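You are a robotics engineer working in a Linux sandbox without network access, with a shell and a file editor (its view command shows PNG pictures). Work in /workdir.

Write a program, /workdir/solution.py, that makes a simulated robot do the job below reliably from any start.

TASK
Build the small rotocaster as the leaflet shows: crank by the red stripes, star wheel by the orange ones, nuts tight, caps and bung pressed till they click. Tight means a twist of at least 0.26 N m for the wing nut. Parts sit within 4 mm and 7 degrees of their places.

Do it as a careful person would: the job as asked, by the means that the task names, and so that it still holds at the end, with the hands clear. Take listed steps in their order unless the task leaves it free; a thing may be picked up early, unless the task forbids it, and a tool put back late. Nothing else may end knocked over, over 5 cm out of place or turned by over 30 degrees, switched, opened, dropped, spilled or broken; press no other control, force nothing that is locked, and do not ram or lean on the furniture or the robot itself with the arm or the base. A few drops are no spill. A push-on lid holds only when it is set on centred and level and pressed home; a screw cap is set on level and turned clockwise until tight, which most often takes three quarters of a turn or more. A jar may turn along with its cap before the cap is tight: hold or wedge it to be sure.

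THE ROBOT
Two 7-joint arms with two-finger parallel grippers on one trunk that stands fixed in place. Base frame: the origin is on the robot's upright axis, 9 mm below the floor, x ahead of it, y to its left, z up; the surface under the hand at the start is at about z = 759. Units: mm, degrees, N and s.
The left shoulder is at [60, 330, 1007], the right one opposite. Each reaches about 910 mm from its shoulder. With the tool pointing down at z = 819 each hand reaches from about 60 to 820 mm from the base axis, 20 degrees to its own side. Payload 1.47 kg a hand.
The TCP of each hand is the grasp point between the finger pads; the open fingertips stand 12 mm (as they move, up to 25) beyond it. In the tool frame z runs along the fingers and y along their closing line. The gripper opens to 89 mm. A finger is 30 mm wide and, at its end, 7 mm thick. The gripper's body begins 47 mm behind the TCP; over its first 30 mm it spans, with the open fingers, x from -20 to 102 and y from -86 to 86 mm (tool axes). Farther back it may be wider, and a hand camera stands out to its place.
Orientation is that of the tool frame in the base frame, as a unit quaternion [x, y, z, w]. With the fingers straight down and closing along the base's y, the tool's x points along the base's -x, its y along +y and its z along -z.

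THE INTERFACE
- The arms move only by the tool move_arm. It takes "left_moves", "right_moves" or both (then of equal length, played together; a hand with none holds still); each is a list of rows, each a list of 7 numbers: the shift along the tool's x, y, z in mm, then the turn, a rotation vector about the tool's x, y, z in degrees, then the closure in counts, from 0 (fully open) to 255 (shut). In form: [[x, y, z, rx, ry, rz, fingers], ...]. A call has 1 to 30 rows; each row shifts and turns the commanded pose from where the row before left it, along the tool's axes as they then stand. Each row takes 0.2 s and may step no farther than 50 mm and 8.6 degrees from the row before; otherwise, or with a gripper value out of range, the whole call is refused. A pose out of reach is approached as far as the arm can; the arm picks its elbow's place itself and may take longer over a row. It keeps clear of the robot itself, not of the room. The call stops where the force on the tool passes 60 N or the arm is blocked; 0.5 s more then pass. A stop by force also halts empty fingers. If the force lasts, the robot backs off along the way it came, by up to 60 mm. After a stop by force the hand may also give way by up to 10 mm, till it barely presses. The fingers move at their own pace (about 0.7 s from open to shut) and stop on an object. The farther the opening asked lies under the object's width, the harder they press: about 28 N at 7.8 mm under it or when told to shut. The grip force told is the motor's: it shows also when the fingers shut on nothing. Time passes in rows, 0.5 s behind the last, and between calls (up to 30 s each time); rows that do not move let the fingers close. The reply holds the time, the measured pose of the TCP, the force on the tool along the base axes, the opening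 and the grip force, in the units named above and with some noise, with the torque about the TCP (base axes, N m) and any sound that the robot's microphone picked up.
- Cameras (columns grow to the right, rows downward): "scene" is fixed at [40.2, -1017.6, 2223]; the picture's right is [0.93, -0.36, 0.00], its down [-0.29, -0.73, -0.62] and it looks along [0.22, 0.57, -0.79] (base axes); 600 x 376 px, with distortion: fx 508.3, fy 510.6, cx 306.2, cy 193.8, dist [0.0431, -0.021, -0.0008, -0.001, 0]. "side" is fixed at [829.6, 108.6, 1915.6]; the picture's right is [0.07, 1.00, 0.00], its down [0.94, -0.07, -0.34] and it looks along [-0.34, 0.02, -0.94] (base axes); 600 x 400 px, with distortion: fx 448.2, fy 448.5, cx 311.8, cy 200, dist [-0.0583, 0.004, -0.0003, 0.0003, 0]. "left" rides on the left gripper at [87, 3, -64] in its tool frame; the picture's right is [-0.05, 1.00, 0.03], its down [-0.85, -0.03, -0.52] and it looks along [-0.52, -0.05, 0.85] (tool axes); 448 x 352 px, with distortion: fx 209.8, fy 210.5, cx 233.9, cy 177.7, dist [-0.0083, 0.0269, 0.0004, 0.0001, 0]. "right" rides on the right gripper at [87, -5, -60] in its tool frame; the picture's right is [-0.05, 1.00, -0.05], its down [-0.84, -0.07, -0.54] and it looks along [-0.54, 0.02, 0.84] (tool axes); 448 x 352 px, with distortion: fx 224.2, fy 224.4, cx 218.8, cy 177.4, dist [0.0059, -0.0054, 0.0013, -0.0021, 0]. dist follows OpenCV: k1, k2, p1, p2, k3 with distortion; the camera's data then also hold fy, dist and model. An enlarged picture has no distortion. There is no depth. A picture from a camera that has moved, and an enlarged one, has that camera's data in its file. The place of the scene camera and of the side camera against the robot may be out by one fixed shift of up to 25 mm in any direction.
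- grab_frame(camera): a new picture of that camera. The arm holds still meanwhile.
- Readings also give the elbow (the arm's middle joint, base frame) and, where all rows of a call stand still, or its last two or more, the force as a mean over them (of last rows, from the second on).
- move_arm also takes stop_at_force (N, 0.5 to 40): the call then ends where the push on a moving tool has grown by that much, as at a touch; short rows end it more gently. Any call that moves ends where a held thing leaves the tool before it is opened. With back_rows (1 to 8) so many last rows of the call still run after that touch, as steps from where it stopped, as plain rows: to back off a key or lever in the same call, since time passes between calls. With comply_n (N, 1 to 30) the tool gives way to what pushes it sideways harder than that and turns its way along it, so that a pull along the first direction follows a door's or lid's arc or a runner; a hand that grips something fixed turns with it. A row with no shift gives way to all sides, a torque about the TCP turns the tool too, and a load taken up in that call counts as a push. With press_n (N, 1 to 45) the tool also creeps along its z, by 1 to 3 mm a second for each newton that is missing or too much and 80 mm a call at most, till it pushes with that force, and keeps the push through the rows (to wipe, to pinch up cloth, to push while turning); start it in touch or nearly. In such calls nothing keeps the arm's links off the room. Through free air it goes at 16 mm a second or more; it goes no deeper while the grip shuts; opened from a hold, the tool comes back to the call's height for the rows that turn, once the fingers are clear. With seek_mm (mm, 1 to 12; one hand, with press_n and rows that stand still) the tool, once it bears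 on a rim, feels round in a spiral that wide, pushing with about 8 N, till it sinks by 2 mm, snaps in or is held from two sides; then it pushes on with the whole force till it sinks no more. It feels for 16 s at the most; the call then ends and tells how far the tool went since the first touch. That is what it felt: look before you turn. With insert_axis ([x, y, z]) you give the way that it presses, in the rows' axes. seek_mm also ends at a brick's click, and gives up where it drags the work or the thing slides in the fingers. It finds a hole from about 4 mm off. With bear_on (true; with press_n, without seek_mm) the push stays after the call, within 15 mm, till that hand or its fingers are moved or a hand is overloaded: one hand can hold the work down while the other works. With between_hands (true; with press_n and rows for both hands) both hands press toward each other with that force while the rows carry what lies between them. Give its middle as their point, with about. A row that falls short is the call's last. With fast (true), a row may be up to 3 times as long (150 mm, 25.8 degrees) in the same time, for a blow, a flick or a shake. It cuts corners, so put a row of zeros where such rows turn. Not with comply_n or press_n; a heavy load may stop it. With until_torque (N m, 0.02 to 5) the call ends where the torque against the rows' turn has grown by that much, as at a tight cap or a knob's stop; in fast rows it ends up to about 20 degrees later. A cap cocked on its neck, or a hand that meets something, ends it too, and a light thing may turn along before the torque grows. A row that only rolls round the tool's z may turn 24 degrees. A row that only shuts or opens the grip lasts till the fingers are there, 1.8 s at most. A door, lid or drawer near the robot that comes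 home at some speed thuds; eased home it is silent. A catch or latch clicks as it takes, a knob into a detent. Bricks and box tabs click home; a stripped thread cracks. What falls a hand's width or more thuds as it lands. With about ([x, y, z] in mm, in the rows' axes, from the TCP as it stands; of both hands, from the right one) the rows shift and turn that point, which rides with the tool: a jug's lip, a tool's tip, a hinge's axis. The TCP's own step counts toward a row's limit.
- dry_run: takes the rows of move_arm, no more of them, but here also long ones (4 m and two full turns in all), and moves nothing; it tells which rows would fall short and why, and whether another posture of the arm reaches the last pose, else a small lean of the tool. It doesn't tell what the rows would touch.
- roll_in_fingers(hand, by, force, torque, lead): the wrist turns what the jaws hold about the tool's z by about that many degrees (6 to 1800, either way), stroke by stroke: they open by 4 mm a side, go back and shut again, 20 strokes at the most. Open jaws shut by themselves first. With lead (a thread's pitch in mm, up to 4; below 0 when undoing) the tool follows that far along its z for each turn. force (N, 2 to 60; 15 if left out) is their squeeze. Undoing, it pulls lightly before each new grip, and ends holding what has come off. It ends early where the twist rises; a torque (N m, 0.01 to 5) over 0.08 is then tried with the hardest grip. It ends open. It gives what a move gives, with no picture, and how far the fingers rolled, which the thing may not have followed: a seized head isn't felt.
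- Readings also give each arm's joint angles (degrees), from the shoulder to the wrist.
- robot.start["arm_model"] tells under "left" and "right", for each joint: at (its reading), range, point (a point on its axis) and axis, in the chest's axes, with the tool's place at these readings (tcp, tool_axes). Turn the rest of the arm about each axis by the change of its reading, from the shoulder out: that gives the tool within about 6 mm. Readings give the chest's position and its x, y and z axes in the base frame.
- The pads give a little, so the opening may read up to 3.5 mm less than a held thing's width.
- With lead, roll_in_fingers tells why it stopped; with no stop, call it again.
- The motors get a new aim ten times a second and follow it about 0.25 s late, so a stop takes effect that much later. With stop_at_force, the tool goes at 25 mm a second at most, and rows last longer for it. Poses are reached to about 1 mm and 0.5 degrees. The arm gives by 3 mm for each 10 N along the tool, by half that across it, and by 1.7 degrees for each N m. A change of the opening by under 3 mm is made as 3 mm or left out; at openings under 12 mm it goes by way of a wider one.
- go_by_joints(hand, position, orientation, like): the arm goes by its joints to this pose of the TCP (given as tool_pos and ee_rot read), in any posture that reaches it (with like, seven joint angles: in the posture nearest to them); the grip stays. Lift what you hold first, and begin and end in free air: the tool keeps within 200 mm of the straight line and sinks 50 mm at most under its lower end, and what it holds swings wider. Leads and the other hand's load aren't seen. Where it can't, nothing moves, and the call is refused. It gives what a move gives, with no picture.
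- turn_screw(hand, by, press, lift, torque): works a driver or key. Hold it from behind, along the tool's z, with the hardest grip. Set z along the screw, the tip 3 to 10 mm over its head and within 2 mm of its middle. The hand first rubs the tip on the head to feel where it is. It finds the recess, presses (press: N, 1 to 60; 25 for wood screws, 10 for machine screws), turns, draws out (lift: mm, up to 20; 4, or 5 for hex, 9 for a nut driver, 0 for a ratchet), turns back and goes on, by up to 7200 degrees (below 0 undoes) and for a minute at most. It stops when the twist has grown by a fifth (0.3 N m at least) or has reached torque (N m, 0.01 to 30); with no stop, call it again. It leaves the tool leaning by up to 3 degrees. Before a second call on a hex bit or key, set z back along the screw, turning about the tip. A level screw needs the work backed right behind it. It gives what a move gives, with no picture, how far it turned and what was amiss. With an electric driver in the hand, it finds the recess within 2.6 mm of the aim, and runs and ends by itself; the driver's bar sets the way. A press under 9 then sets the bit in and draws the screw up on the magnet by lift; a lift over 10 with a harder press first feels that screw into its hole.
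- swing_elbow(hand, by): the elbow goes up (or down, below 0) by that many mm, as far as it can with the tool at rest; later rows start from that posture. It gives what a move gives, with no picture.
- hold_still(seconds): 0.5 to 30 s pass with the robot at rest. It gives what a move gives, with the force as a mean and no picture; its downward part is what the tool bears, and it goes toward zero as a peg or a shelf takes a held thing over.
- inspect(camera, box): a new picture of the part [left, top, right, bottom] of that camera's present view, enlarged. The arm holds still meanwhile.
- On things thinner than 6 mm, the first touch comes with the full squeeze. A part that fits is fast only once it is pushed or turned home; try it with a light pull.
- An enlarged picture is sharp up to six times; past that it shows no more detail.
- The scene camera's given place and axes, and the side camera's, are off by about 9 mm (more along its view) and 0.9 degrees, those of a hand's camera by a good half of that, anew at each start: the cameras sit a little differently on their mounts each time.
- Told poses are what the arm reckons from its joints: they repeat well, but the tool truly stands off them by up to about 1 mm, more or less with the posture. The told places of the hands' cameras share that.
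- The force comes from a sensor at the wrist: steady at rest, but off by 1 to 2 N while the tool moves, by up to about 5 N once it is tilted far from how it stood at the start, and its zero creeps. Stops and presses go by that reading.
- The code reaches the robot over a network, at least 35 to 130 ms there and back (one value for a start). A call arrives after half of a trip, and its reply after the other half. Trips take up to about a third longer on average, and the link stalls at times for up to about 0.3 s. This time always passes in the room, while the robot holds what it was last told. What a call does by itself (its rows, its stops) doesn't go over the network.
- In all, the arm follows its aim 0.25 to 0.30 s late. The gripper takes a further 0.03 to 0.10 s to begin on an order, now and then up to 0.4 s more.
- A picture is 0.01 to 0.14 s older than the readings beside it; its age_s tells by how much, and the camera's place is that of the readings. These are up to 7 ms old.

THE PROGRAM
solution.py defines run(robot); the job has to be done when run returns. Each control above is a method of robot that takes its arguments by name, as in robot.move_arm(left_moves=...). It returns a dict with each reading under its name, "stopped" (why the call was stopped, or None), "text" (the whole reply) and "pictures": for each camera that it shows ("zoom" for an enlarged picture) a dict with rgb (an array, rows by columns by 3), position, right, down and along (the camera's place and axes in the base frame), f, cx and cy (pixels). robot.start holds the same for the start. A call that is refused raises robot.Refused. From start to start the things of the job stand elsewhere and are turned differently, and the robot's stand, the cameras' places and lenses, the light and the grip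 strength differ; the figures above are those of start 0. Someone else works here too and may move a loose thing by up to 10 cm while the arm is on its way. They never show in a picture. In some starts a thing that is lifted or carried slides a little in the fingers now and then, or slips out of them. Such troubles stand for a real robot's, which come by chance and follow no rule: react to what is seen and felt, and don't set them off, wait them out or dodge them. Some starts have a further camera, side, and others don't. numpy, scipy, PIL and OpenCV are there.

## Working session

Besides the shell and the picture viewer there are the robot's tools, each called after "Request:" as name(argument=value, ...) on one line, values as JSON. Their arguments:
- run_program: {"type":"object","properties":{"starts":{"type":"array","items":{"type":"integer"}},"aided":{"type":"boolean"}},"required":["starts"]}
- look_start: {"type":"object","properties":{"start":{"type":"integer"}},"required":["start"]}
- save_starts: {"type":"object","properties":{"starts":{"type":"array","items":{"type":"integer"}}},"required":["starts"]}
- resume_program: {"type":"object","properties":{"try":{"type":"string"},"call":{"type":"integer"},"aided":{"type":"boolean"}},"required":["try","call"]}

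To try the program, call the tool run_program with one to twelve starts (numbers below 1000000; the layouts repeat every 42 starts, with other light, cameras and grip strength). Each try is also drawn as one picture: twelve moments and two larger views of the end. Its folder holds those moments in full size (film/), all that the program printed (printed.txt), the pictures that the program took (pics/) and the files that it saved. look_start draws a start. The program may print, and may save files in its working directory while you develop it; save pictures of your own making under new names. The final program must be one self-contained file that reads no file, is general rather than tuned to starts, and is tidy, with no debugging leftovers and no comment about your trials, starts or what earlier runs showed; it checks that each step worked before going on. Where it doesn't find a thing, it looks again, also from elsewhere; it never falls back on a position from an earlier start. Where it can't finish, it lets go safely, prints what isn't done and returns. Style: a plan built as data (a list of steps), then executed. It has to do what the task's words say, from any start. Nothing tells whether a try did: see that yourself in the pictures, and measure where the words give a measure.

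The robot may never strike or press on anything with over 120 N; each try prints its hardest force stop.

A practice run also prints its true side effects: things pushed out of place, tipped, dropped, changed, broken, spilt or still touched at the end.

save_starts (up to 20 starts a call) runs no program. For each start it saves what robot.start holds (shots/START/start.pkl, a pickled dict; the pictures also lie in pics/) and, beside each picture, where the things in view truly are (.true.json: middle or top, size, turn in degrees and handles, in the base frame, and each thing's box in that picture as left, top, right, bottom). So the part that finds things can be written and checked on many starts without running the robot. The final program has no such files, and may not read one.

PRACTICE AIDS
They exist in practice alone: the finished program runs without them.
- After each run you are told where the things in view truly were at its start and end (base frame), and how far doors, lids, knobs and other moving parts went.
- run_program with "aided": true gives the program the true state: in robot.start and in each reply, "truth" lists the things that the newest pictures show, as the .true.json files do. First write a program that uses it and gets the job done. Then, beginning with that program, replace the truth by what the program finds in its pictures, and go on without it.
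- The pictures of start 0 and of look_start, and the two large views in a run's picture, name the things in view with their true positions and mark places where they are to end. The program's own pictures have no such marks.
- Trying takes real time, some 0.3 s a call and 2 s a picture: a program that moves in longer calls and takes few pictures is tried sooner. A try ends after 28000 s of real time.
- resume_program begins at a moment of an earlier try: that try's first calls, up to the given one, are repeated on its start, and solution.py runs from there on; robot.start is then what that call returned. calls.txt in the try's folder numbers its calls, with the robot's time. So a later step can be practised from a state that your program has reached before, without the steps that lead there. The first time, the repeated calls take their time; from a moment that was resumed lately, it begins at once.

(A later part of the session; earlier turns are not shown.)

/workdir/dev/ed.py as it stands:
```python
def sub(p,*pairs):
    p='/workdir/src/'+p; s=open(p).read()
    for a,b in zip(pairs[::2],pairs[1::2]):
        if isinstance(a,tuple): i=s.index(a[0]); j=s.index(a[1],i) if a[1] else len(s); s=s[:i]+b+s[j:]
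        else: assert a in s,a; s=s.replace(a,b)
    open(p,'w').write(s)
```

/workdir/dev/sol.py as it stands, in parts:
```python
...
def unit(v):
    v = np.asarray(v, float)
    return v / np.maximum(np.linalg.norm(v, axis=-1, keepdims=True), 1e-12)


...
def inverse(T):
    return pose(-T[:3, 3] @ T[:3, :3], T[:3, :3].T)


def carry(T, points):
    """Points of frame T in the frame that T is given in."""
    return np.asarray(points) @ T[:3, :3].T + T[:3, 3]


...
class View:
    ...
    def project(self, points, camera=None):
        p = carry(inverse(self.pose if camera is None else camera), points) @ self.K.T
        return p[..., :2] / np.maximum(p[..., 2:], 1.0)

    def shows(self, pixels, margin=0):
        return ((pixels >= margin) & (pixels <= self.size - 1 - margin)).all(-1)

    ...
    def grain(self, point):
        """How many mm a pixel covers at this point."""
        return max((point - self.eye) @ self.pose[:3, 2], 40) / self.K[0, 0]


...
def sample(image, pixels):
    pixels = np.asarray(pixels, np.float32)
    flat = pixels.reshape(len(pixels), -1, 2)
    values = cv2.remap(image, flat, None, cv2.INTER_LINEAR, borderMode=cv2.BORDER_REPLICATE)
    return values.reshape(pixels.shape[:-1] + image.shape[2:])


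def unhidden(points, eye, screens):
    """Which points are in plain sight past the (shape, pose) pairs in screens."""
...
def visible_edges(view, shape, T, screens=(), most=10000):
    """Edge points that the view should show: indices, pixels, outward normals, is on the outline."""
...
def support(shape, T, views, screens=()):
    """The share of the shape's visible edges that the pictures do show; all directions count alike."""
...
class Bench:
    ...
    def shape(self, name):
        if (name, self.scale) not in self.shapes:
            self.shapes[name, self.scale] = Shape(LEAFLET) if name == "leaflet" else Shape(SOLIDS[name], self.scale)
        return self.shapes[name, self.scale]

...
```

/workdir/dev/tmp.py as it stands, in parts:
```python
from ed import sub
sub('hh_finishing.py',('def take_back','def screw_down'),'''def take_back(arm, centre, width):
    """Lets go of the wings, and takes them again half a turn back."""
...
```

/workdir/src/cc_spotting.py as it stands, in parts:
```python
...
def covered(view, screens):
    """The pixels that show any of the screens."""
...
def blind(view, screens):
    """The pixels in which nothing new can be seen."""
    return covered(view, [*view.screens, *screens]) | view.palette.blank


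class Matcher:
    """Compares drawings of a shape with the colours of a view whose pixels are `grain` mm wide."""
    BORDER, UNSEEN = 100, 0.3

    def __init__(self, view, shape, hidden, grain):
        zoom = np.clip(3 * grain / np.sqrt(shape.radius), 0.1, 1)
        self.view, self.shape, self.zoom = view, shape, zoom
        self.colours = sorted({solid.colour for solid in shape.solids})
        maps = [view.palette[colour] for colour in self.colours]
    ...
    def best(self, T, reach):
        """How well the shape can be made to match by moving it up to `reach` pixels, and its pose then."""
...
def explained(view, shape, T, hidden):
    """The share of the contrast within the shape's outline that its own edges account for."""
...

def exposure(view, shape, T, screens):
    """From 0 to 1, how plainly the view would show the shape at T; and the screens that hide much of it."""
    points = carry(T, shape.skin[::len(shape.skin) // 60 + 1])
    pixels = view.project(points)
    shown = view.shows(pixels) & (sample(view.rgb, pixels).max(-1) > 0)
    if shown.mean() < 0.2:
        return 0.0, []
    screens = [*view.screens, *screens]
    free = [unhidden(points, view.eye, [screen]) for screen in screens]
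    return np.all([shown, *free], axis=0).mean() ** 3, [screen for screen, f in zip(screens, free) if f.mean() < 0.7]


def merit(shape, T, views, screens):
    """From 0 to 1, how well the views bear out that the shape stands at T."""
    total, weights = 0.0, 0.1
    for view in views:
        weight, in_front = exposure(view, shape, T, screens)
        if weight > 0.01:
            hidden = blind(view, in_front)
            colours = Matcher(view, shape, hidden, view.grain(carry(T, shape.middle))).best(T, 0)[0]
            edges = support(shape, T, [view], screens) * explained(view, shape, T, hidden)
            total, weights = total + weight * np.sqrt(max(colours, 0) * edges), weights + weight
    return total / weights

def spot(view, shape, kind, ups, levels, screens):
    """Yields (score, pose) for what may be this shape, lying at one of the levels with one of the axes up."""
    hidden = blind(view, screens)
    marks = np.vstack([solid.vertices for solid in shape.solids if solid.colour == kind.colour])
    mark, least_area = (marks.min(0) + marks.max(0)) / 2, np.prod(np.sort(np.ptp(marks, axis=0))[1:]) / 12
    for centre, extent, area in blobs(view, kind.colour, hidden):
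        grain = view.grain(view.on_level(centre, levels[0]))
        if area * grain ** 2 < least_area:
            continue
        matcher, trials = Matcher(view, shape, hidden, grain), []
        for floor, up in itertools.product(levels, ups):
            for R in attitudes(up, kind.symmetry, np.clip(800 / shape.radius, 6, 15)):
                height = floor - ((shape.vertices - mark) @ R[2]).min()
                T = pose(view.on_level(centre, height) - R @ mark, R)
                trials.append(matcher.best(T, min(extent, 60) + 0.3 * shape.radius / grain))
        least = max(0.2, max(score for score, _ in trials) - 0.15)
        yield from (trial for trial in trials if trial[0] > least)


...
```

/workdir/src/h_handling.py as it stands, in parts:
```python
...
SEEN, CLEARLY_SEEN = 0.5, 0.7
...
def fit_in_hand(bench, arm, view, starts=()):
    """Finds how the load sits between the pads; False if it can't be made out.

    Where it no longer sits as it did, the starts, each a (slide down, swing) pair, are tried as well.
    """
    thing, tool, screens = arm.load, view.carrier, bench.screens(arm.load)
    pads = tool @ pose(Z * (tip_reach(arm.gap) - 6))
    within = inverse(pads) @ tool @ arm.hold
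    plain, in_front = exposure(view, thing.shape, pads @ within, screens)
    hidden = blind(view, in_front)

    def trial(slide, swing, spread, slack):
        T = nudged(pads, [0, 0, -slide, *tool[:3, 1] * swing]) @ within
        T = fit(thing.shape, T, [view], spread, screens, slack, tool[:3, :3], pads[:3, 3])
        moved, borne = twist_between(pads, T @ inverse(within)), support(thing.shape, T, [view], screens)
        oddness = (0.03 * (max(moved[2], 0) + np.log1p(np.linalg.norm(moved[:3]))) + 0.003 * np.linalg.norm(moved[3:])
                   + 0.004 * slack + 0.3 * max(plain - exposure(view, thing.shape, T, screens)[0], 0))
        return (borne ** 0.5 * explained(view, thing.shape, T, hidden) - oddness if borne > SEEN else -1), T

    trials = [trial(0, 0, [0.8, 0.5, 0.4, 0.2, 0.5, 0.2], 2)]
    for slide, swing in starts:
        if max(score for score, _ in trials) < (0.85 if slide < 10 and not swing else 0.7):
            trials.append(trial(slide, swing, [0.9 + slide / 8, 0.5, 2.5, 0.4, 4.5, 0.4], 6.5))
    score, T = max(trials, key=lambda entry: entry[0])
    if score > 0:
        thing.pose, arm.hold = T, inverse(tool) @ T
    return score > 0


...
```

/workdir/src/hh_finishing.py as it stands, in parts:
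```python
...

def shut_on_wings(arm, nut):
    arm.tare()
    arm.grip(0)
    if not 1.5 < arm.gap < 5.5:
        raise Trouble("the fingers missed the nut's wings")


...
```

```bash
cd /workdir; cat src/f_survey.py src/g_planning.py
```

```text
# ---------------------------------------------------------------------------
# Looking over the bench
# ---------------------------------------------------------------------------

# Where the cameras look down from, each as (x, y to the arm's own side, roll).
FIRST_LOOK = [(350, 500, -45), (600, 575, 45), (550, 425, -90), (600, 125, -90), (500, 125, -45)]
SECOND_LOOK = [(450, 550, 90), (720, 450, -45), (700, 220, 0), (450, 275, 0), (350, 80, 45)]
# Close views, each as (roll, lean sideways, lean outward).
CLOSE_LOOKS = [(-90, 18, -8), (0, 0, -38), (90, -18, -8)]
CALIBRATION_LOOKS = [(-135, 0, 0), (-90, 32, 0), (-45, 0, -15), (0, 0, -40), (45, -32, 0), (90, 0, 20), (135, 0, -10)]
TALL_PARTS = ["inner frame", "rest", "upright"]
CREDIBLE, FAINT = 0.36, 0.12


def looking_down(arm, eye, roll):
    """The tool pose that has the camera at the eye, or as near as it gets, looking about straight down."""
    R = turn(Z * (heading(eye - arm.shoulder) + arm.outward * roll)) @ tool_axes(0, Y * -30)
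    return arm.within_reach(arm.with_camera_at(eye, R))


def look_over(bench, places):
    views = []
    for arm in sorted(bench.arms, key=lambda arm: arm is not bench.active):
        arm.set_gap(0)
        for x, y, roll in places:
            bench.travel(arm, looking_down(arm, np.array([x, y * arm.outward, bench.table + 440]), roll))
            views.append(arm.picture())
    return views


def ranked(shape, poses, views, screens, kind):
    """(merit, pose) for each of the poses once it is fitted to all views; the best comes first."""
    results, slack = [], 5 + shape.radius / 12
    for T in poses:
        T = fit(shape, T, views, on_table(0.6 * slack, min(10, 400 / shape.radius)), screens, slack)
        usual = max(T[2, :3] @ R @ up for R in kind.symmetry for up in kind.ups) > 0.95
        results.append((merit(shape, T, views, screens) * (1 if usual else 0.85), T))
    return sorted(results, key=lambda result: -result[0])


def calibrate(bench, views):
    """Fits the board's place, the kit's size, the table's height and the cameras' mounts together."""
    board, sightings = bench.placed["board"], []
    for view in views:
        T, screens = board.pose, bench.screens(board)
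        for slack in (25, 8):
            T = fit(board.shape, T, [view], np.array([1, 1, 1, 0.1, 0.1, 0.1]) * slack / 2.5, screens, slack)
        points = board.shape.points[visible_edges(view, board.shape, T, screens)[0]]
        if len(points) > 350 and support(board.shape, T, [view], screens) > 0.68:
            sightings.append((view, points[::30] / bench.scale, view.project(carry(T, points[::30]))))
    spread = np.r_[20, 20, 20, 5, 0.1, np.tile([5, 5, 6, 0.5, 0.5, 0.5], 2)]

    def unpack(x):
        x = x * spread
        mounts = {arm: nudged(arm.told_mount, twist) for arm, twist in zip(bench.arms, x[5:].reshape(2, 6))}
        return nudged(board.pose, [*x[:3], 0, 0, x[3]]), bench.scale + x[4], mounts

    def misses(x):
        T, scale, mounts = unpack(x)
        return np.concatenate([x / 4] + [
            (view.project(carry(T, points * scale), view.carrier @ mounts[view.arm]) - pixels).ravel()
            * view.grain(board.middle) / (0.2 + 0.001 * np.linalg.norm(view.eye - board.middle))
            for view, points, pixels in sightings])

    board.pose, bench.scale, mounts = unpack(least_squares(misses, 0 * spread, loss="soft_l1").x)
    board.shape, bench.table = bench.shape("board"), board.pose[2, 3]
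    for view in views:
        view.mount = view.arm.mount = mounts[view.arm]


def find_board(bench, views):
    """Finds the board while neither its size nor the table's height is known."""
    shape, kind, best = bench.shape("board"), Kind(1, "red", SINGLE), (0.25, None, None)
    for view in sorted(views, key=lambda view: -(view.palette["wood"] * view.palette.over_table).sum())[:4]:
        for T in distinct(spot(view, shape, kind, [Z], [bench.table], []), shape, kind, 3):
            for slack in (25, 10):
                T = fit(shape, T, [view], [slack / 2, slack / 2, slack, 0.5, 0.5, 2], slack=slack)
            best = max(best, (merit(shape, T, [view], []), T, view.eye), key=lambda entry: entry[0])
    _, T, eye = best
    if T is not None:
        bench.scale = (eye[2] - bench.table) / (eye[2] - T[2, 3])
        T = pose(eye + (T[:3, 3] - eye) * bench.scale, turn(Z * heading(T[:3, 0])))
        bench.placed["board"] = bench.add("board", T)
        calibrate(bench, views)
    return T is not None


def map_table(bench, views):
    """Notes where bare table was seen, and finds the leaflet by the gap that its foot leaves in that."""
    points = cell_points(bench.table)
    for view in views:
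        pixels = view.project(points)
        bare = view.palette["table"] * view.palette.over_table * ~blind(view, [])
        bench.bare = np.maximum(bench.bare, sample(bare, pixels) * view.shows(pixels))
    evidence, best = np.float32(bench.bare > 0.5), (-np.inf, None)
    paint(evidence, footprint(bench.placed["board"]), 0.6)
    for yaw in range(-30, 31, 3):
        offsets = np.dstack([*(np.indices((121, 121)) - 60) * CELL]) @ turn(Z * yaw)[:2, :2]
        ahead, aside = offsets[..., 0], np.abs(offsets[..., 1])
        zones = [(-2, (ahead > 0) & (ahead < 180) & (aside < 207)), (1, (ahead < 0) & (ahead > -30) & (aside < 207)),
                 (1, (ahead > 0) & (ahead < 150) & (aside > 207) & (aside < 240))]
        scores = cv2.filter2D(evidence, -1, sum(weight * zone / zone.sum() for weight, zone in zones))
        _, score, _, at = cv2.minMaxLoc(scores)
        best = max(best, (score, pose(points[at[::-1]], turn(Z * yaw))), key=lambda entry: entry[0])
    bench.add("leaflet", fit(bench.shape("leaflet"), best[1], views, on_table(8, 2), bench.screens(), 15))


def find_rack(bench, views):
    shape, kind, screens = bench.shape("full rack"), Kind(1, "wood", SINGLE), bench.screens()
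    trials = [trial for view in views for trial in spot(view, shape, kind, [Z], [bench.table], screens)]
    for score, T in ranked(shape, distinct(trials, shape, kind, 4), views, screens, kind)[:1]:
        if score > CREDIBLE:
            bench.add("rack", T)


def candidates(bench, name, views, thorough):
    """(merit, pose) for all that looks like this part and is no other known thing; the best comes first."""
    shape, kind, results = bench.shape(name), KINDS[name], []
    for rack in bench.named("rack"):
        places = [rack.pose @ bench.sized(T) for part, T in RACK_PLACES if part == name]
        results += [(1.3 * score, T) for score, T in ranked(shape, places, views, bench.screens(), kind)]
    if thorough or sum(score > CREDIBLE for score, _ in results) < kind.count:
        grounds = [(bench.table, ())] + [(bench.table + 21 * bench.scale, [bench.placed["board"]])] * thorough
        for level, ground in grounds:
            screens, ups = bench.screens(*ground), kind.ups + kind.odd_ups * thorough
            trials = [(score, T) for view in views for score, T in spot(view, shape, kind, ups, [level], screens)
                      if on_board(bench, carry(T, shape.middle)) == bool(ground)]
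            results += ranked(shape, distinct(trials, shape, kind, 4 * kind.count + 3), views, bench.screens(), kind)
    return sorted(results, key=lambda result: -result[0])


def on_board(bench, point):
    board = bench.placed["board"]
    return bool((np.abs(carry(inverse(board.pose), point)) < board.shape.vertices.max(0))[:2].all())


def missing(bench):
    return [name for name, kind in KINDS.items() if len(bench.named(name)) < kind.count]


def is_new(bench, name, T):
    middle = carry(T, bench.shape(name).middle)
    return name in missing(bench) and all(
        np.linalg.norm(middle - other.middle) > min(other.shape.radius, 40) for other in bench.named(name))


def find_parts(bench, views, names, thorough=False):
    """Adds the parts that the views show and that are not known yet."""
    if not bench.named("rack"):
        find_rack(bench, views)
    for name in names:
        for score, T in candidates(bench, name, views, thorough):
            if score > CREDIBLE and is_new(bench, name, T):
                bench.add(name, T)


def close_ups(bench, arm, points, looks, distance, margin):
    """Yields enlarged pictures of the points from several sides."""
    middle, obstacles = (points.min(0) + points.max(0)) / 2, bench.obstacles()
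    arm.set_gap(0)
    for roll, sideways, outward in looks:
        R = turn(Z * arm.bearing(pose(middle))) @ tool_axes(roll, (sideways, outward, 0))
        T = arm.with_camera_at(middle - distance * R @ unit([-0.3, 0, 1]), R)
        for _ in range(2):
            T = arm.within_reach(T)
            T = shifted(T, Z * obstacles.rise(shifted(T, -12 * Z), hand_points(0)))
        if arm.posture(T) is not None:
            bench.travel(arm, T)
            yield arm.look(points, margin)


def survey(bench):
    """Finds everything on the bench and calibrates the hand cameras."""
    for arm in bench.arms:
        arm.move(shifted(arm.aim, Z * max(1080 - arm.aim[2, 3], 1)))
        arm.rejoin(arm.parking)
    views = look_over(bench, FIRST_LOOK)
    if not find_board(bench, views):
        views += look_over(bench, SECOND_LOOK)
        if not find_board(bench, views):
            raise Trouble("the base board is nowhere to be seen")
    map_table(bench, views)
    find_parts(bench, views, TALL_PARTS)
    corners = bench.placed["board"].corners
    close = [view for arm in bench.arms[::-1] for view in close_ups(bench, arm, corners, CALIBRATION_LOOKS, 170, 1.0)]
    for _ in range(2):
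        calibrate(bench, views + close)
    del bench.things[1:]
    map_table(bench, views)
    find_parts(bench, views, KINDS)
    for thing in bench.things:
        if thing.name in KINDS:
            paint(bench.bare, footprint(thing, 15), 1)
    for name in missing(bench):
        views += search(bench, name, views)


def nearest_arm(bench, point):
    return min(bench.arms, key=lambda arm: np.linalg.norm(point - arm.shoulder) - 120 * (arm is bench.active))


def examine(bench, thing):
    """Looks at a thing from several sides and works out how it lies, be that askew; returns the merit of that."""
    shape, screens, random = thing.shape, bench.screens(thing), np.random.default_rng(0)
    around = thing.middle + (shape.radius + 25) * np.vstack([np.eye(3), -np.eye(3)])
    views = list(close_ups(bench, nearest_arm(bench, thing.middle), around, CLOSE_LOOKS, 150 + shape.radius, 1.3))
    best, middle = 0.0, pose(shape.middle)
    tumbles = [(0, R) for R in sorted(Rotation.create_group("O").as_matrix(), key=np.trace, reverse=True)]
    shakes = [(wildness, np.eye(3)) for wildness in [0.1, 0.3, 1, 1, 3, 3] * 8]
    for count, (wildness, R) in enumerate(tumbles[:1] + (shakes + tumbles) * 2):
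        T = nudged(thing.pose @ middle, random.normal(0, np.repeat([6 * min(wildness, 1), 40 * wildness], 3)))
        T = T @ pose(R=R) @ inverse(middle)
        for slack in (10, 3):
            T = fit(shape, T, views, np.repeat([0.4, 25 / shape.radius], 3) * slack, screens, slack)
        score = merit(shape, T, views, screens) * (carry(T, shape.vertices)[:, 2].min() > bench.table - 3)
        if score > best:
            best, thing.pose = score, T
        if best < count / 480 or best > CREDIBLE and support(shape, thing.pose, views, screens) > 0.75:
            break
    thing.examined = True
    return best


def blue_spread(view, drawing):
    """How far the blue in the leaflet's view from above spreads across the page and up it, or None."""
    across, up = np.meshgrid(np.arange(-85, 85, 0.5), np.arange(-60, 60, 0.5))
    logs = np.log(sample(cv2.GaussianBlur(view.rgb, (0, 0), 1), view.project(
        carry(drawing, np.dstack([across, up, 0 * up])))) + 8)
    brightness, blueness = logs.mean(-1), logs[..., 2] - logs[..., 0]
    paper = brightness > np.percentile(brightness, 75)
    brightness, blueness = brightness - np.median(brightness[paper]), blueness - np.median(blueness[paper])
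    inked = cv2.morphologyEx(np.uint8(brightness < -0.35), cv2.MORPH_OPEN, np.ones((11, 11)))
    for left, low, width, height, area in cv2.connectedComponentsWithStats(inked)[2][1:]:
        if 150 < width < 270 and 105 < height < 170 and area > 0.7 * width * height:
            inside = cv2.blur(blueness, (5, 5))[low + 4:low + height - 4, left + 4:left + width - 20]
            blue = np.argwhere(inside > max(0.15, 0.4 * inside.max()))
            return blue.std(0)[::-1] if len(blue) > 60 else None
    return None


def read_leaflet(bench):
    """Which caps the leaflet shows on the uprights, and which on the outer frame."""
    leaflet = bench.named("leaflet")[0]
    drawing = leaflet.pose @ TOP_VIEW
    arms = sorted(bench.arms, key=lambda arm: arm is not nearest_arm(bench, drawing[:3, 3]))
    for (lean, aside), arm in itertools.product([(25, 0), (35, 25), (35, -25), (10, 0)], arms):
        R = turn(Z * (heading(leaflet.pose[:3, 0]) + aside)) @ tool_axes(arm.outward * 90, Y * -(lean + 15))
        T = bench.over(arm, arm.with_camera_at(drawing[:3, 3] - 400 * R @ unit([-0.3, 0, 1]), R), 0)
        if arm.posture(T) is not None:
            arm.set_gap(0)
            bench.travel(arm, T)
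            spread = blue_spread(arm.look(carry(drawing, box(170, 120, 1).vertices), 1.05), drawing)
            if spread is not None and spread.max() > max(3 * spread.min(), 30):
                return ("blue cap", "black cap") if spread[0] > spread[1] else ("black cap", "blue cap")
    raise Trouble("the leaflet can't be read")


def take_stock(bench, views):
    """Follows the loose things that the views show, and forgets those that have left their places."""
    for thing in bench.present():
        screens = bench.screens(thing)
        plain = [view for view in views if exposure(view, thing.shape, thing.pose, screens)[0] > 0.4]
        if plain and not thing.host and thing.name in KINDS:
            T = fit(thing.shape, thing.pose, plain, on_table(3), screens, 6)
            if support(thing.shape, T, plain, screens) < 0.4 and merit(thing.shape, T, plain, screens) < 0.25:
                bench.things.remove(thing)
    find_parts(bench, views, missing(bench))


def search(bench, name, known_views=(), near=None):
    """Searches for a part, first near where it was last; returns the new views."""
    views, rejected = [], []
    for places in (None, SECOND_LOOK, FIRST_LOOK):
        if name not in missing(bench):
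            break
        if places:
            views += look_over(bench, places)
        elif near is not None:
            ground = [*near[:2], bench.table] + 200 * np.array([X, -X, Y, -Y])
            views += close_ups(bench, nearest_arm(bench, near), ground, CLOSE_LOOKS, 400, 3)
        if views:
            take_stock(bench, views)
        found = candidates(bench, name, [*known_views, *views], True) if name in missing(bench) else []
        tried = len(rejected)
        for score, T in found:
            fresh = all(np.linalg.norm(T[:3, 3] - point) > 20 for point in rejected)
            if score > FAINT and fresh and len(rejected) < tried + 2 and is_new(bench, name, T):
                thing = bench.add(name, T)
                if examine(bench, thing) < CREDIBLE:
                    bench.things.remove(thing)
                    rejected.append(T[:3, 3])
    return views


def find_build(bench):
    """Finds the board again, with all that is built on it."""
    board, kind = bench.placed["board"], Kind(1, "red", SINGLE)
    views = list(close_ups(bench, nearest_arm(bench, board.middle), board.corners, CLOSE_LOOKS, 450, 3))
    trials = [trial for view in views for trial in spot(view, board.shape, kind, [Z], [board.corners[:, 2].min()], [])]
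    score, T = ranked(board.shape, [board.pose, *distinct(trials, board.shape, kind, 4)], views, [], kind)[0]
    if score < FAINT:
        raise Trouble("the base board can't be made out")
    bench.shift(board, T)
    take_stock(bench, views)
# ---------------------------------------------------------------------------
# Choosing the arm and the grip
# ---------------------------------------------------------------------------

# A point between the pads, the closing line, the width there, how far the fingertips may go past
# the point, and how much worse this grip is than the best.
Grip = collections.namedtuple("Grip", "point axis width deepest cost", defaults=(0,))
CAP_GRIPS = [Grip((0, 0, 11), X, 38.6, 8), Grip((0, 0, 14), Y, 14.2, 5.5, 1)]
MOULD_GRIPS = [Grip((0, 0, 16), Y, 53.8, 11), Grip((0, 0, 16), X, 69.8, 11, 1)]
GRIPS = {
    "peg": [Grip((0, 0, 38), Y, 14, 14)],
    "rest": [Grip((0, 0, 102), Y, 36, 20), Grip((0, 0, 100), X, 80, 20, 4)],
    "upright": [Grip((0, 0, 125), Y, 15, 20), Grip((0, 0, 134), X, 28, 8, 2)],
    "outer frame": [grip for a, b in itertools.product((1, -1), repeat=2) for grip in (
        Grip((106.5 * a, 38 * b, 17), X, 14.2, 14), Grip((36 * a, 78.1 * b, 8), Y, 14, 5.5, 3))],
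    "inner frame": [Grip((x, y, 17), Y, 12.1, 14) for x in (-27, 27) for y in (-52.15, 52.15)],
    "blue cap": CAP_GRIPS, "black cap": CAP_GRIPS,
    "crank": [Grip((35, -52, 0), Y, 17.8, 5.5), Grip((7.8, 0, 0), X, 15.6, 5.5, 2)],
    "star wheel": [Grip((0, 0, 17), X, 42.4, 36), Grip((0, 0, 13), Y, 14, 14, 1)],
    "lower mould": MOULD_GRIPS, "upper mould": MOULD_GRIPS,
    "batten": [Grip((0, 0, 5.5), Y, 32, 3.5), Grip((28, 0, 5.5), Y, 32, 3.5, 3)],
    "wing nut": [Grip((0, 0, 16), Y, 3.2, 3.5)],
    "bung": [Grip((0, 0, 18), Y, 18, 8)],
}
DEPTHS, SIDE_SHIFTS = (36, 20, 14, 11, 8, 5.5, 3.5, 1.5), (0, -6, 6, -11, 11)
MOST_LEAN, MOST_COST, RELAY_COST = 62, 45, 15
HOP = 6  # how far over the table a part may be let go when the fingers touch down first

# hold is the part's pose in the tool frame; start and goal are its poses before and after.
Transfer = collections.namedtuple("Transfer", "cost arm hold width start goal")
# The level stretch that a part comes in by, from its goal, and whether the tool must stand on its axis.
Arrival = collections.namedtuple("Arrival", "back coaxial", defaults=(0 * Z, False))


def alike(thing, T):
    """All poses in which the thing looks as it does at T."""
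    middle = thing.shape.middle
    return [T @ pose(middle - R @ middle, R) for R in KINDS[thing.name].symmetry]


def lean_cost(T):
    """Leaning is bad, the more so with the camera low; pads that slope can't be trusted."""
    camera, slope, along = np.moveaxis(T[..., 2, :3], -1, 0)
    lean = np.degrees(np.arccos(np.clip(-along, -1, 1)))
    cost = (lean / 18) ** 2 + 4 * np.minimum(camera, 0) ** 2 + 40 * slope ** 2
    return np.where(lean < MOST_LEAN, cost, np.inf)


def reach_cost(arm, T, rise):
    """How awkward T and the way down to it are for the arm."""
    slack = np.inf
    for P in (T, shifted(T, Z * rise)):
        joints = arm.posture(P)
        if joints is None:
            return np.inf
        slack = min(slack, arm.slack(joints))
    return max(20 - slack, 0) * 0.2


def room_cost(obstacles, T, width, back=0 * Z):
    """How tight it is for the hand at T, shut and a little open, coming from above and then from `back`."""
    room = obstacles.clearance(T, width)
    for offset in (0 * Z, back + 12 * Z, back + 35 * Z, back + 80 * Z) + (back,) * bool(back.any()):
        if room > 1.2:
            room = min(room, obstacles.clearance(shifted(T, offset), min(width + 6, FULL_GAP)))
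    return max(4 - room, 0) if room > 1.2 else np.inf


def easiest(bench, poses, gap, *touched):
    """The arm, and that one of the tool poses, which it reaches best without touching other things."""
    obstacles, best = bench.obstacles(*touched), (np.inf, None, None)
    for T, arm in itertools.product(sorted(poses, key=lean_cost), bench.arms):
        cost = lean_cost(T) + (arm is not bench.active)
        if cost < best[0]:
            cost += reach_cost(arm, T, obstacles.rise(T, hand_points(0)))
        if cost < best[0]:
            best = min(best, (cost + room_cost(obstacles, T, gap), arm, T), key=lambda entry: entry[0])
    if best[1] is None:
        raise Trouble("neither hand can get there")
    return best[1:]


def seats(bench, grip, R):
    """(cost, tool pose within the part) for each way to seat the pads at a grip; the best comes first."""
    point, reach = np.array(grip.point) * bench.scale, tip_reach(grip.width * bench.scale)
    return sorted(((0.15 * abs(aside) + 3 * np.log(grip.deepest / depth + 1) - 2,
                    pose(point + R @ [aside, 0, depth * bench.scale - reach], R))
                   for depth in DEPTHS if depth <= grip.deepest for aside in SIDE_SHIFTS), key=lambda seat: seat[0])


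def orientations(grip):
    """The ways in which the tool may point at a grip, as rotations within the part."""
    for side, tilt in itertools.product((1, -1), np.arange(0, 360, 7.5)):
        y, z = side * grip.axis, turn(grip.axis * tilt) @ -Z
        yield np.column_stack([np.cross(y, z), y, z])


def free_spots(bench, thing):
    """Roomy places on the table: a handy one for each arm, and two that both may reach."""
    free = np.uint8(bench.bare > 0.5)
    for other in bench.things:
        if other is not thing:
            paint(free, footprint(other), 0)
    room = cv2.distanceTransform(free, cv2.DIST_L2, 5) * CELL - 0.9 * thing.shape.radius
    points = cell_points(bench.table)
    stretch = [np.abs(np.linalg.norm((points - arm.shoulder)[..., :2], axis=-1) - 450) for arm in bench.arms]
    spots, taken = [], room < 5
    for awkward in (np.maximum(*stretch),) * 2 + tuple(stretch):
        worth = np.minimum(room, 70) - np.maximum(awkward - 60, 0) / 3 - np.linalg.norm(points - thing.middle, axis=-1) / 30
        if not taken.all():
            spots.append(points[~taken][worth[~taken].argmax()])
            taken = taken | (np.linalg.norm(points - spots[-1], axis=-1) < 60)
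    return spots


def lying(thing, spots, up):
    """Poses in which the thing can be set down at the spots with this axis up."""
    shape = thing.shape
    return [pose(spot - R @ shape.middle * [1, 1, 0] - Z * (shape.vertices @ R[2]).min(), R)
            for spot in spots for R in attitudes(up, KINDS[thing.name].symmetry, 45)]


def route_cost(route):
    return sum(transfer.cost + RELAY_COST for transfer in route) - RELAY_COST if route else np.inf


class Planner:
    """Finds ways to move one thing while all else stands still."""

    def __init__(self, bench, thing):
        self.bench, self.thing, self.obstacles, self.known = bench, thing, bench.obstacles(thing), {}
        self.itself = Obstacles([Thing(thing.name, thing.shape, np.eye(4))], -np.inf)

    def recall(self, function, *arguments):
        key = (function, *[np.int32(a * 100 + 1e6 + 0.3).tobytes() if isinstance(a, np.ndarray) else a for a in arguments])
            self.known[key] = function(*arguments)

    def reach(self, arm, T):
        points = np.vstack([hand_points(40), Z * 25 - T[2, :3] * np.ptp(self.thing.shape.vertices[:, 2])])
        mishaps = sum((np.abs(twist_between(T, U)) < [20, 20, 60, 10, 10, 10]).all() for U in self.bench.mishaps)
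        return reach_cost(arm, T, max(self.obstacles.rise(T, points), 50)) + min(2 * mishaps ** 2, 18)

    def best_end(self, arm, poses, grasp, seat, width, back, worst):
        """(cost, pose) for that one of the part's poses at which the arm holds it best."""
        best, leans = (np.inf, None), lean_cost(poses @ grasp)
        for i in np.argsort(leans.round(2), kind="stable"):
            cost = leans[i]
            if cost < worst:
                cost += self.recall(self.reach, arm, poses[i] @ grasp)
            if cost < worst:
                cost += self.recall(room_cost, self.obstacles, poses[i] @ seat, width, back)
            if cost < worst:
                best, worst = (cost, poses[i]), cost - 1 - (len(poses) > 8) * 2
        return best

    def transfer(self, starts, goals, arrival, worst):
        """The best way to bring the thing with one grip from one of the starts to one of the goals, or None."""
        ends = [np.array([U for T in poses for U in alike(self.thing, T)]) for poses in (starts, goals)]
        order, worst, best = np.argsort([len(poses) for poses in ends]), min(worst, MOST_COST), None
        options = [([lean_cost(poses @ pose(R=R)).min() for poses in ends] + [grip.cost], grip, R)
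                   for grip in GRIPS[self.thing.name] for R in orientations(grip)]
        for least, grip, R in sorted(options, key=lambda option: sum(option[0])):
            width = grip.width * self.bench.scale
            ways = seats(self.bench, grip, R) if sum(least) < worst and width < FULL_GAP - 2 else []
            if arrival.coaxial:
                ways = [(cost, seat) for cost, seat in ways if np.abs(seat[:2, 2:]).max() < 0.01]
            for (seat_cost, seat), arm in itertools.product(ways, self.bench.arms):
                costs, chosen = least + [seat_cost + 0.4 * (arm is not self.bench.active)], [None, None]
                if sum(costs) >= worst or self.recall(self.itself.clearance, seat, width + 3) < 1:
                    continue
                for i in order:
                    if sum(costs) < worst:
                        costs[i], chosen[i] = self.best_end(
                            arm, ends[i], ways[0][1], seat, width, arrival.back * i, worst - sum(costs) + costs[i])
                if sum(costs) < worst:
                    worst, best = sum(costs) - 0.3, Transfer(sum(costs), arm, inverse(seat), width, *chosen)
        return best

    def route(self, goals, arrival, legs, worst=np.inf):
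        """Up to so many transfers that bring the thing to a goal, by way of the table; [] if there are none."""
        direct, kind = self.transfer([self.thing.pose], goals, arrival, worst), KINDS[self.thing.name]
        best, worst = ([direct], direct.cost) if direct else ([], worst)
        for up in kind.ups + kind.odd_ups * (legs > 2) if legs > 1 and worst > RELAY_COST + 3 else ():
            stops = lying(self.thing, self.recall(free_spots, self.bench, self.thing), up)
            last = stops and self.transfer(stops, goals, arrival, worst - RELAY_COST)
            if last:
                seat = inverse(last.hold)
                stops = [shifted(T, Z * HOP) for T in stops if self.best_end(
                    last.arm, np.array(alike(self.thing, T)), seat, seat, last.width, 0 * Z, last.cost + 3)[0] < np.inf]
                first = stops and self.route(stops, Arrival(), legs - 1, worst - RELAY_COST - last.cost)
                if first:
                    best, worst = first + [last], route_cost(first + [last])
        return best
```

```bash
cd /workdir; cat dev/log.py; cat dev/lg.sh; cat dev/ed.py; cat dev/sv.py; cat dev/off.py; ls runs
```

```text
import pickle,time as _t,traceback as _tb,os as _os,re as _re,builtins as _bi
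_T0=_t.time(); _V=[]; _S=[]; _N=[0]
def _log(*a):
    with open('log.txt','a') as f: _bi.print(f'[{_t.time()-_T0:.0f}s c{_N[0]} p{len(_V)}]',*[round(float(x),2) if isinstance(x,(float,np.floating)) else x for x in a],file=f)
def print(*a): _log('PRINT',*a); _bi.print(f'c{_N[0]}',*a)
np.set_printoptions(precision=2,suppress=True,linewidth=200)
class _Robot:
    def __init__(s,r,start): s.r=r; s.start=start; s.Refused=r.Refused
    def __getattr__(s,n):
        def f(**k):
            if _os.path.exists('/workdir/STOP') or _t.time()-_T0>_LIMIT: raise RuntimeError('stopped')
            try: o=getattr(s.r,n)(**k)
            except s.Refused as e: _log(' REFUSED',n,str(e)[:200]); raise
            _N[0]+=1
            with open('texts.txt','a') as g: _bi.print(_N[0],n,{a:b for a,b in k.items() if 'moves' not in a},'\n',o['text'],file=g)
            if n in('grab_frame','inspect'): return o
            side=k.get('hand') or ('left' if 'left_moves' in k else 'right')
            known=('left_','right_','chest','clock','text','pictures','stopped','left joints','right joints','truth')
            extra={a:str(v)[:170] for a,v in o.items() if not a.startswith(known)}
            opt={a:b for a,b in k.items() if 'moves' not in a and a not in('hand','insert_axis','position','like','orientation','about')}
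            if o.get('stopped') or extra or 'press_n' in opt or 'until_torque' in opt or n!='move_arm':
                _log('  ',n[:4],side[0],opt,'->',(o.get('stopped') or '')[:110],extra or '',np.array(o[side+'_tool_pos']),'F',np.array(o[side+'_contact_force']),'M',np.array(o[side+'_moment']),'g',o[side+'_finger_gap'])
            return o
        return f
_pic=Arm.picture
def _picture(self,window=None):
    v=_pic(self,window); v.number=len(_V)
    _V.append(dict(name='wide' if window is None else 'zoom',side=self.side,K=v.K,rgb=v.rgb.round().clip(0,255).astype(np.uint8),carrier=v.carrier,mount=self.told_mount,cal=self.mount,gap=self.gap,things=[(t.name,t.pose) for t in _B[0].things],hold=self.hold if self.load else None,fits=[]))
    return v
Arm.picture=_picture
def _note(tag,thing,T,U,view):
    d=_V[view.number]; d['fits'].append((thing.name,T,U)); p=carry(T,thing.shape.middle); R=view.carrier[:3,:3]
    _log('   '+tag,thing.name,((carry(U@inverse(T),p)-p)@R).round(1),(rotvec(U@inverse(T))@R).round(1),'sup',support(thing.shape,U,[view],_B[0].screens(thing)))
def _wrap(name):
    def deco(g):
        f=globals()[name]; globals()[name]=lambda *a,**k: g(f,*a,**k)
    return deco
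_look=Arm.look; _L=[None]
def _look2(self,*a): _L[0]=_look(self,*a); return _L[0]
Arm.look=_look2
@_wrap('sight')
def _(f,b,arm,t,*a):
    r=f(b,arm,t,*a); _note('sight',t,t.pose,r[0],_L[0]); return r
@_wrap('fit_in_hand')
def _(f,b,arm,v,*a):
    T=v.carrier@arm.hold
    try: return f(b,arm,v,*a)
    finally: _note('hand',arm.load,T,v.carrier@arm.hold,v)
@_wrap('host_in')
def _(f,b,v,host,place):
    U=f(b,v,host,place); _note('host',host,host.pose,U,v); return U
@_wrap('feel_in')
def _(f,*a):
    r=f(*a); _log('  SHORT',r); return r
@_wrap('twist')
def _(f,b,nut,by,pace,**k):
    r=f(b,nut,by,pace,**k); a=b.active; _log(' TWIST',by,pace,k,r,'h',nut_height(nut),'yaw',heading(a.tool[:3,0]),a.twist,a.gap); return r
@_wrap('take')
def _(f,b,t,p):
    _log(' take',t.name,p.arm.side,p.cost,[int(round(angle((T@inverse(p.hold))[:3,2],-Z))) for T in(p.start,p.goal)],'w',p.width,t.middle.round()); return f(b,t,p)
@_wrap('set_down')
def _(f,b,arm,T): _log(' set_down',T[:3,3].round()); return f(b,arm,T)
@_wrap('examine')
def _(f,b,t):
    T=t.pose; r=f(b,t); _log(' examine',t.name,r,t.middle.round(1),t.pose[2,:3])
    for d in _V[-3:]: d['fits'].append((t.name,T,t.pose))
    return r
@_wrap('candidates')
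def _(f,b,n,v,th):
    r=f(b,n,v,th)
    if th or _S: _log(' cand',n,th,*[(round(float(s),2),T[:3,3].round().astype(int).tolist()) for s,T in r[:4]])
    return r
@_wrap('check')
def _(f,b,step,*a):
    t=b.placed[step.label]; T=t.pose; n=len(_V)
    r=f(b,step,*a); rel=inverse(t.host.pose)@t.pose; _V[n]['fits'].append((t.name,T,t.pose))
    _log('  CHECK',_M[0].round(1))
_M=[0]
@_wrap('offset_from_place')
def _(f,*a): _M[0]=f(*a); return _M[0]
@_wrap('carry_out')
def _(f,b,step):
    i=_CO[0]; _CO[0]+=1
    if RESUME and i<_AT[0]: return True
    if step.label==UNTIL: raise RuntimeError('until')
    _AT[0]=i; _state(b,step.label); return f(b,step)
@_wrap('insert')
def _(f,b,step,p):
    f(b,step,p); _state(b)
@_wrap('recover')
def _(f,b):
    f(b); _state(b)
@_wrap('survey')
def _(f,b):
    if not RESUME: f(b); _log('surveyed',b.scale,b.table,missing(b))
@_wrap('read_leaflet')
def _(f,b):
    if not RESUME:
        b.caps=f(b); _log('leaflet',b.caps)
        leaf=b.named('leaflet')[0]; v=b.active.look(leaf.corners[:8],1.05); _V[-1]['name']='leaflet'
    return b.caps
@_wrap('blue_spread')
def _(f,*a):
    r=f(*a); _log(' blue',r); return r
_B=[None]; _AT=[0]; _CO=[0]
class _P(pickle.Pickler):
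    def persistent_id(s,o):
        if isinstance(o,_Robot): return 'robot'
        if isinstance(o,Shape): return 'shape'
        if isinstance(o,View): return 'view'
        if isinstance(o,type) and o.__name__ in('Bench','Arm','Thing'): return o.__name__
class _U(pickle.Unpickler):
    def persistent_load(s,i): return globals().get(i) if i[0].isupper() else None
def _state(b,label=''):
    import io,zlib; f=io.BytesIO(); sh,b.shapes=b.shapes,{}; _P(f).dump(b); b.shapes=sh
    _S.append(dict(label=label,step=_AT[0],bench=zlib.compress(f.getvalue(),1),scale=b.scale,table=b.table,call=_N[0],pic=len(_V)))
    _log('== STATE',label) if label else _log('  (state)')
def _thaw(s,fresh):
    import io,zlib; b=_U(io.BytesIO(zlib.decompress(s['bench']))).load()
    for t in b.things:
        t.shape=b.shape(t.name); t.__dict__={**Thing(t.name,t.shape,t.pose).__dict__,**t.__dict__}
    for a,o in zip(b.arms,fresh.arms): a.robot,a.lens=o.robot,o.lens; a.__dict__={**o.__dict__,**a.__dict__}
    b.__dict__={**fresh.__dict__,**b.__dict__}
    return b
_run=run; _init=Bench.__init__
def _init2(self,robot):
    _init(self,robot); _B[0]=self
    if RESUME:
        s=[s for s in pickle.load(open(f'/workdir/runs/{RESUME[0]}/states.pkl','rb')) if s['call']==RESUME[1]][-1]
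        self.__dict__=_thaw(s,self).__dict__; _N[0]=s['call']; _AT[0]=s['step']
Bench.__init__=_init2
RESUME=UNTIL=None; _LIMIT=3000
def run(robot):
    start=pickle.load(open(f'/workdir/runs/{RESUME[0]}/start.pkl','rb')) if RESUME else robot.start
    pickle.dump(dict(start),open('start.pkl','wb'))
    try: _run(_Robot(robot,start))
    except Exception: _log(_tb.format_exc()); print(_tb.format_exc()[-120:])
    finally:
        _state(_B[0],'end'); pickle.dump((_V,_S),open('data.pkl','wb')); pickle.dump(_S,open('states.pkl','wb')); print('real',round(_t.time()-_T0),'cpu',round(_t.process_time()),'pics',len(_V))
#!/bin/bash
# lg.sh run from to   (labels, or call numbers)
f=/workdir/runs/$1/log.txt
if [[ $2 =~ ^[0-9]+$ ]]; then awk -v a=$2 -v b=${3:-99999} '{c=substr($2,2)+0; if(c>=a&&c<=b)print}' $f; else awk "/STATE $2/,/STATE ${3:-zzz}/" $f; fi | sed -E "s/stop_at_force/saf/; s/stopped in row ([0-9]+) \((left|right) hand\): the force on the tool changed[^[{]*/TOUCH /; s/ +/ /g; s/'//g; s/\[ /[/g; s/ \]/]/g; s/^\[[0-9]+s /[/; s/move //; s/ -> / /; s/(go_b .).*/\1/; s/press_n: ([0-9]+)[.0-9]*/p\1/; s/([ [-])0\./\1./g" | cut -c1-200
def sub(p,*pairs):
    p='/workdir/src/'+p; s=open(p).read()
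    for a,b in zip(pairs[::2],pairs[1::2]):
        if isinstance(a,tuple): i=s.index(a[0]); j=s.index(a[1],i) if a[1] else len(s); s=s[:i]+b+s[j:]
        else: assert a in s,a; s=s.replace(a,b)
    open(p,'w').write(s)
from off import *
for a in sys.argv[1:]:
    r,k=map(int,a.split(':')); b,V=load(r,k,0); views=[v for v in V[:24] if v.name=='wide']; t=time.time()
    b.things[:]=[x for x in b.things if x.name in('board','leaflet')]; find_rack(b,views); o=[]
    for n in KINDS:
        acc=[];rej=0
        for s,T in candidates(b,n,views,False):
            if s>CREDIBLE and is_new(b,n,T): b.add(n,T); acc.append(round(100*s))
            elif all(np.linalg.norm(carry(T,b.shape(n).middle)-x.middle)>25 for x in b.named(n)): rej=max(rej,round(100*s))
        o.append(f'{n[:4]}{acc}{rej or ""}'.replace(' ',''))
    print(a,round(time.time()-t),missing(b),*o)
import sys; sys.path.insert(0,'/workdir/dev')
from soldev import *
import soldev as sd
from builtins import print
sd._log=lambda *a:None
import sol
for _n in ("sight","fit_in_hand","host_in","examine","candidates"): globals()[_n]=getattr(sol,_n)
from mont import mont
import pickle,json,glob,time
np.set_printoptions(precision=2,suppress=True,linewidth=170)
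NAMES={'caster base board':'board','frame rest':'rest','striker peg':'peg','lower mould half':'lower mould','upper mould half':'upper mould','clamp batten':'batten','black bearing cap':'black cap','blue bearing cap':'blue cap'}
def mkview(d):
    v=View.__new__(View); K=d['K']
    View.__init__(v,dict(f=K[0,0],fy=K[1,1],cx=K[0,2]+.5,cy=K[1,2]+.5,rgb=d['rgb']),d['carrier'],d['mount'])
    v.hand=v.side=d['side']; v.name=d.get('name'); v.screens=[(Arm.fingers(NS(gap=d.get('gap',88.8))),v.carrier)]
    return v
def truth(k):
    out=[]
    for f in sorted(glob.glob(f'/workdir/shots/{k}/pics/*.true.json')):
        for t in json.load(open(f))['things']:
            if not any(t['centre']==u['centre'] for u in out): t['name']=NAMES.get(t['name'],t['name']); out.append(t)
    return out
def overlay(v,items,k=1,screens=None):
    im=cv2.resize(v.rgb.clip(0,255).astype(np.uint8)[...,::-1],None,fx=k,fy=k,interpolation=cv2.INTER_CUBIC)
    for sh,T in items:
        i,px,n,o=visible_edges(v,sh,T,[x for x in items if x[1] is not T] if screens is None else screens)
        for p,oo in zip((px+.5)*k-.5,o): im[int(round(p[1])),int(round(p[0]))]=(0,255,0) if oo else (255,255,0)
    return im[::-1,::-1].copy()
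def views(k,run='008'):
    D,s,z=pickle.load(open(f'/workdir/runs/{run}_start{k}/cal.pkl','rb')); V=[]
    for d in D:
        v=mkview(d); v.mount=d['cal']; v.hand=v.side; V.append(v)
    return V,s,z
from types import SimpleNamespace as NS
def fakebench(k): return Bench(NS(start=pickle.load(open(f'/workdir/shots/{k}/start.pkl','rb'))))
def compare(b,k):
    tr=truth(k); o=[]
    for t in b.things:
        e=min([np.linalg.norm((t.middle-u['centre'])[:2]) for u in tr if u['name']==t.name],default=-1)
        o.append(f"{t.name[:7]}:{getattr(t,'score',0):.2f}/{e:.0f}".replace('0.','.').replace('/-1',''))
    print(k,round(b.scale,3),round(b.table,1),missing(b),' '.join(o))
def load(run,k,which=-1):
    r=f'/workdir/runs/{run:03d}_start{k}'; D,S=pickle.load(open(r+'/data.pkl','rb')); f=Bench(NS(start=pickle.load(open(r+'/start.pkl','rb'))))
    s=[s for s in S if s['label']==which][0] if isinstance(which,str) else S[which] if which<30 else [s for s in S if s['call']==which][-1]
    b=sd._thaw(s,f)
    class L(list):
        def __getitem__(self,i):
            if isinstance(i,slice): return [self[j] for j in range(len(D))[i]]
            v=mkview(D[i]); v.arm=b.arms[v.side=='right']; v.mount=v.arm.mount; v.gap=D[i]['gap']; v.d=D[i]; return v
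    return b,L(D)
002_start0
003_start0
004_start0
005_start0
006_start0
007_start0
008_start1
008_start13
008_start2
008_start7
009_start0
009_start1
009_start13
009_start3
009_start4
009_start5
010_start1
010_start4
011_start4
012_start4
013_start0
013_start1
013_start5
014_start0
014_start1
014_start3
015_start0
015_start1
015_start3
016_start1
017_start1
017_start4
018_start0
018_start1
018_start3
019_start0
020_start0
021_start0
022_start0
023_start0
024_start1
024_start3
```

```bash
cd /workdir/dev; grep -n "exposure" ../src/*.py; python3 - <<'E'
from ed import sub
sub('cc_spotting.py',
('def exposure(','def spot('),
'''def exposure(view, shape, T, screens):
    """From 0 to 1, how plainly the view would show the shape at T."""
    points = carry(T, shape.skin[::len(shape.skin) // 60 + 1])
    pixels = view.project(points)
    shown = view.shows(pixels) & (sample(view.rgb, pixels).max(-1) > 0)
    return (shown & unhidden(points, view.eye, [*view.screens, *screens])).mean() ** 3 if shown.mean() > 0.2 else 0.0


def merit(shape, T, views, screens):
    """From 0 to 1, how well the views bear out that the shape stands at T."""
    total, weights = 0.0, 0.1
    for view in views:
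        weight = exposure(view, shape, T, screens)
        if weight > 0.01:
            hidden = concealed(view, shape, T, screens)
            colours = Matcher(view, shape, hidden, view.grain(carry(T, shape.middle))).best(T, 0)[0]
            edges = support(shape, T, [view], screens) * explained(view, shape, T, hidden)
            total, weights = total + weight * np.sqrt(max(colours, 0) * edges), weights + weight
    return total / weights


''',
'class Matcher:',
'''def concealed(view, shape, T, screens):
    """The pixels that are blind, or in which screens stand before the shape at T."""
    index, pixels, _, _ = visible_edges(view, shape, T, most=150)
    points, hidden = carry(T, shape.points[index]), blind(view, [])
    free = unhidden(points + 2 * unit(view.eye - points), view.eye, screens)
    if not free.all():
        rows, columns = np.nonzero(covered(view, screens) & covered(view, [(shape, T)]))
        hidden[rows, columns] |= ~free[cKDTree(pixels).query(np.c_[columns, rows])[1]]
    return hidden


class Matcher:''')
sub('h_handling.py',
'''    within = inverse(pads) @ tool @ arm.hold
    plain, in_front = exposure(view, thing.shape, pads @ within, screens)
    hidden = blind(view, in_front)
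''','''    thing.pose = tool @ arm.hold
    within, plain = inverse(pads) @ thing.pose, exposure(view, thing.shape, thing.pose, screens)
''',
'''0.3 * max(plain - exposure(view, thing.shape, T, screens)[0], 0))
        return (borne ** 0.5 * explained(view, thing.shape, T, hidden) - oddness if borne > SEEN else -1), T
''','''0.3 * max(plain - exposure(view, thing.shape, T, screens), 0))
        accounted = explained(view, thing.shape, T, concealed(view, thing.shape, T, screens))
        return (borne ** 0.5 * accounted - oddness if borne > SEEN else -1), T
''')
sub('f_survey.py','thing.pose, screens)[0] > 0.4]','thing.pose, screens) > 0.4]')
sub('hh_finishing.py','def shut_on_wings(arm, nut):','def shut_on_wings(arm):','shut_on_wings(arm, nut)','shut_on_wings(arm)')
E
cd ..; python3 dev/build.py dev/log.py "_LIMIT=9000"; cd dev; (python3 sv.py 24:1 24:3 & python3 sv.py 18:0 17:4; wait)
```

```text
../src/cc_spotting.py:152:def exposure(view, shape, T, screens):
../src/cc_spotting.py:168:        weight, in_front = exposure(view, shape, T, screens)
../src/f_survey.py:262:        plain = [view for view in views if exposure(view, thing.shape, thing.pose, screens)[0] > 0.4]
../src/h_handling.py:33:    plain, in_front = exposure(view, thing.shape, pads @ within, screens)
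../src/h_handling.py:41:                   + 0.004 * slack + 0.3 * max(plain - exposure(view, thing.shape, T, screens)[0], 0))
24:1 16 [] oute[59]17 inne[63] rest[78,74]28 upri[66,47] bung[67] batt[60] cran[57] star[53] uppe[60]52 lowe[59]24 peg[65] blue[69,67] blac[69,65]12 wing[46,38]29
24:3 15 [] oute[66] inne[61] rest[79,78]32 upri[73,71] bung[81] batt[63] cran[59] star[46] uppe[67]60 lowe[65]34 peg[61] blue[65,63] blac[66,65]15 wing[47,42]36
18:0 15 [] oute[59] inne[63] rest[78,74]16 upri[75,66] bung[83] batt[53]15 cran[64] star[54] uppe[72]61 lowe[66]25 peg[62] blue[68,68] blac[66,63]34 wing[59,48]35
17:4 20 [] oute[62]18 inne[61]18 rest[74,73] upri[67,56] bung[61] batt[66] cran[62] star[40]13 uppe[76]47 lowe[55]28 peg[47]18 blue[73,71] blac[72,60]4 wing[43,37]27
```

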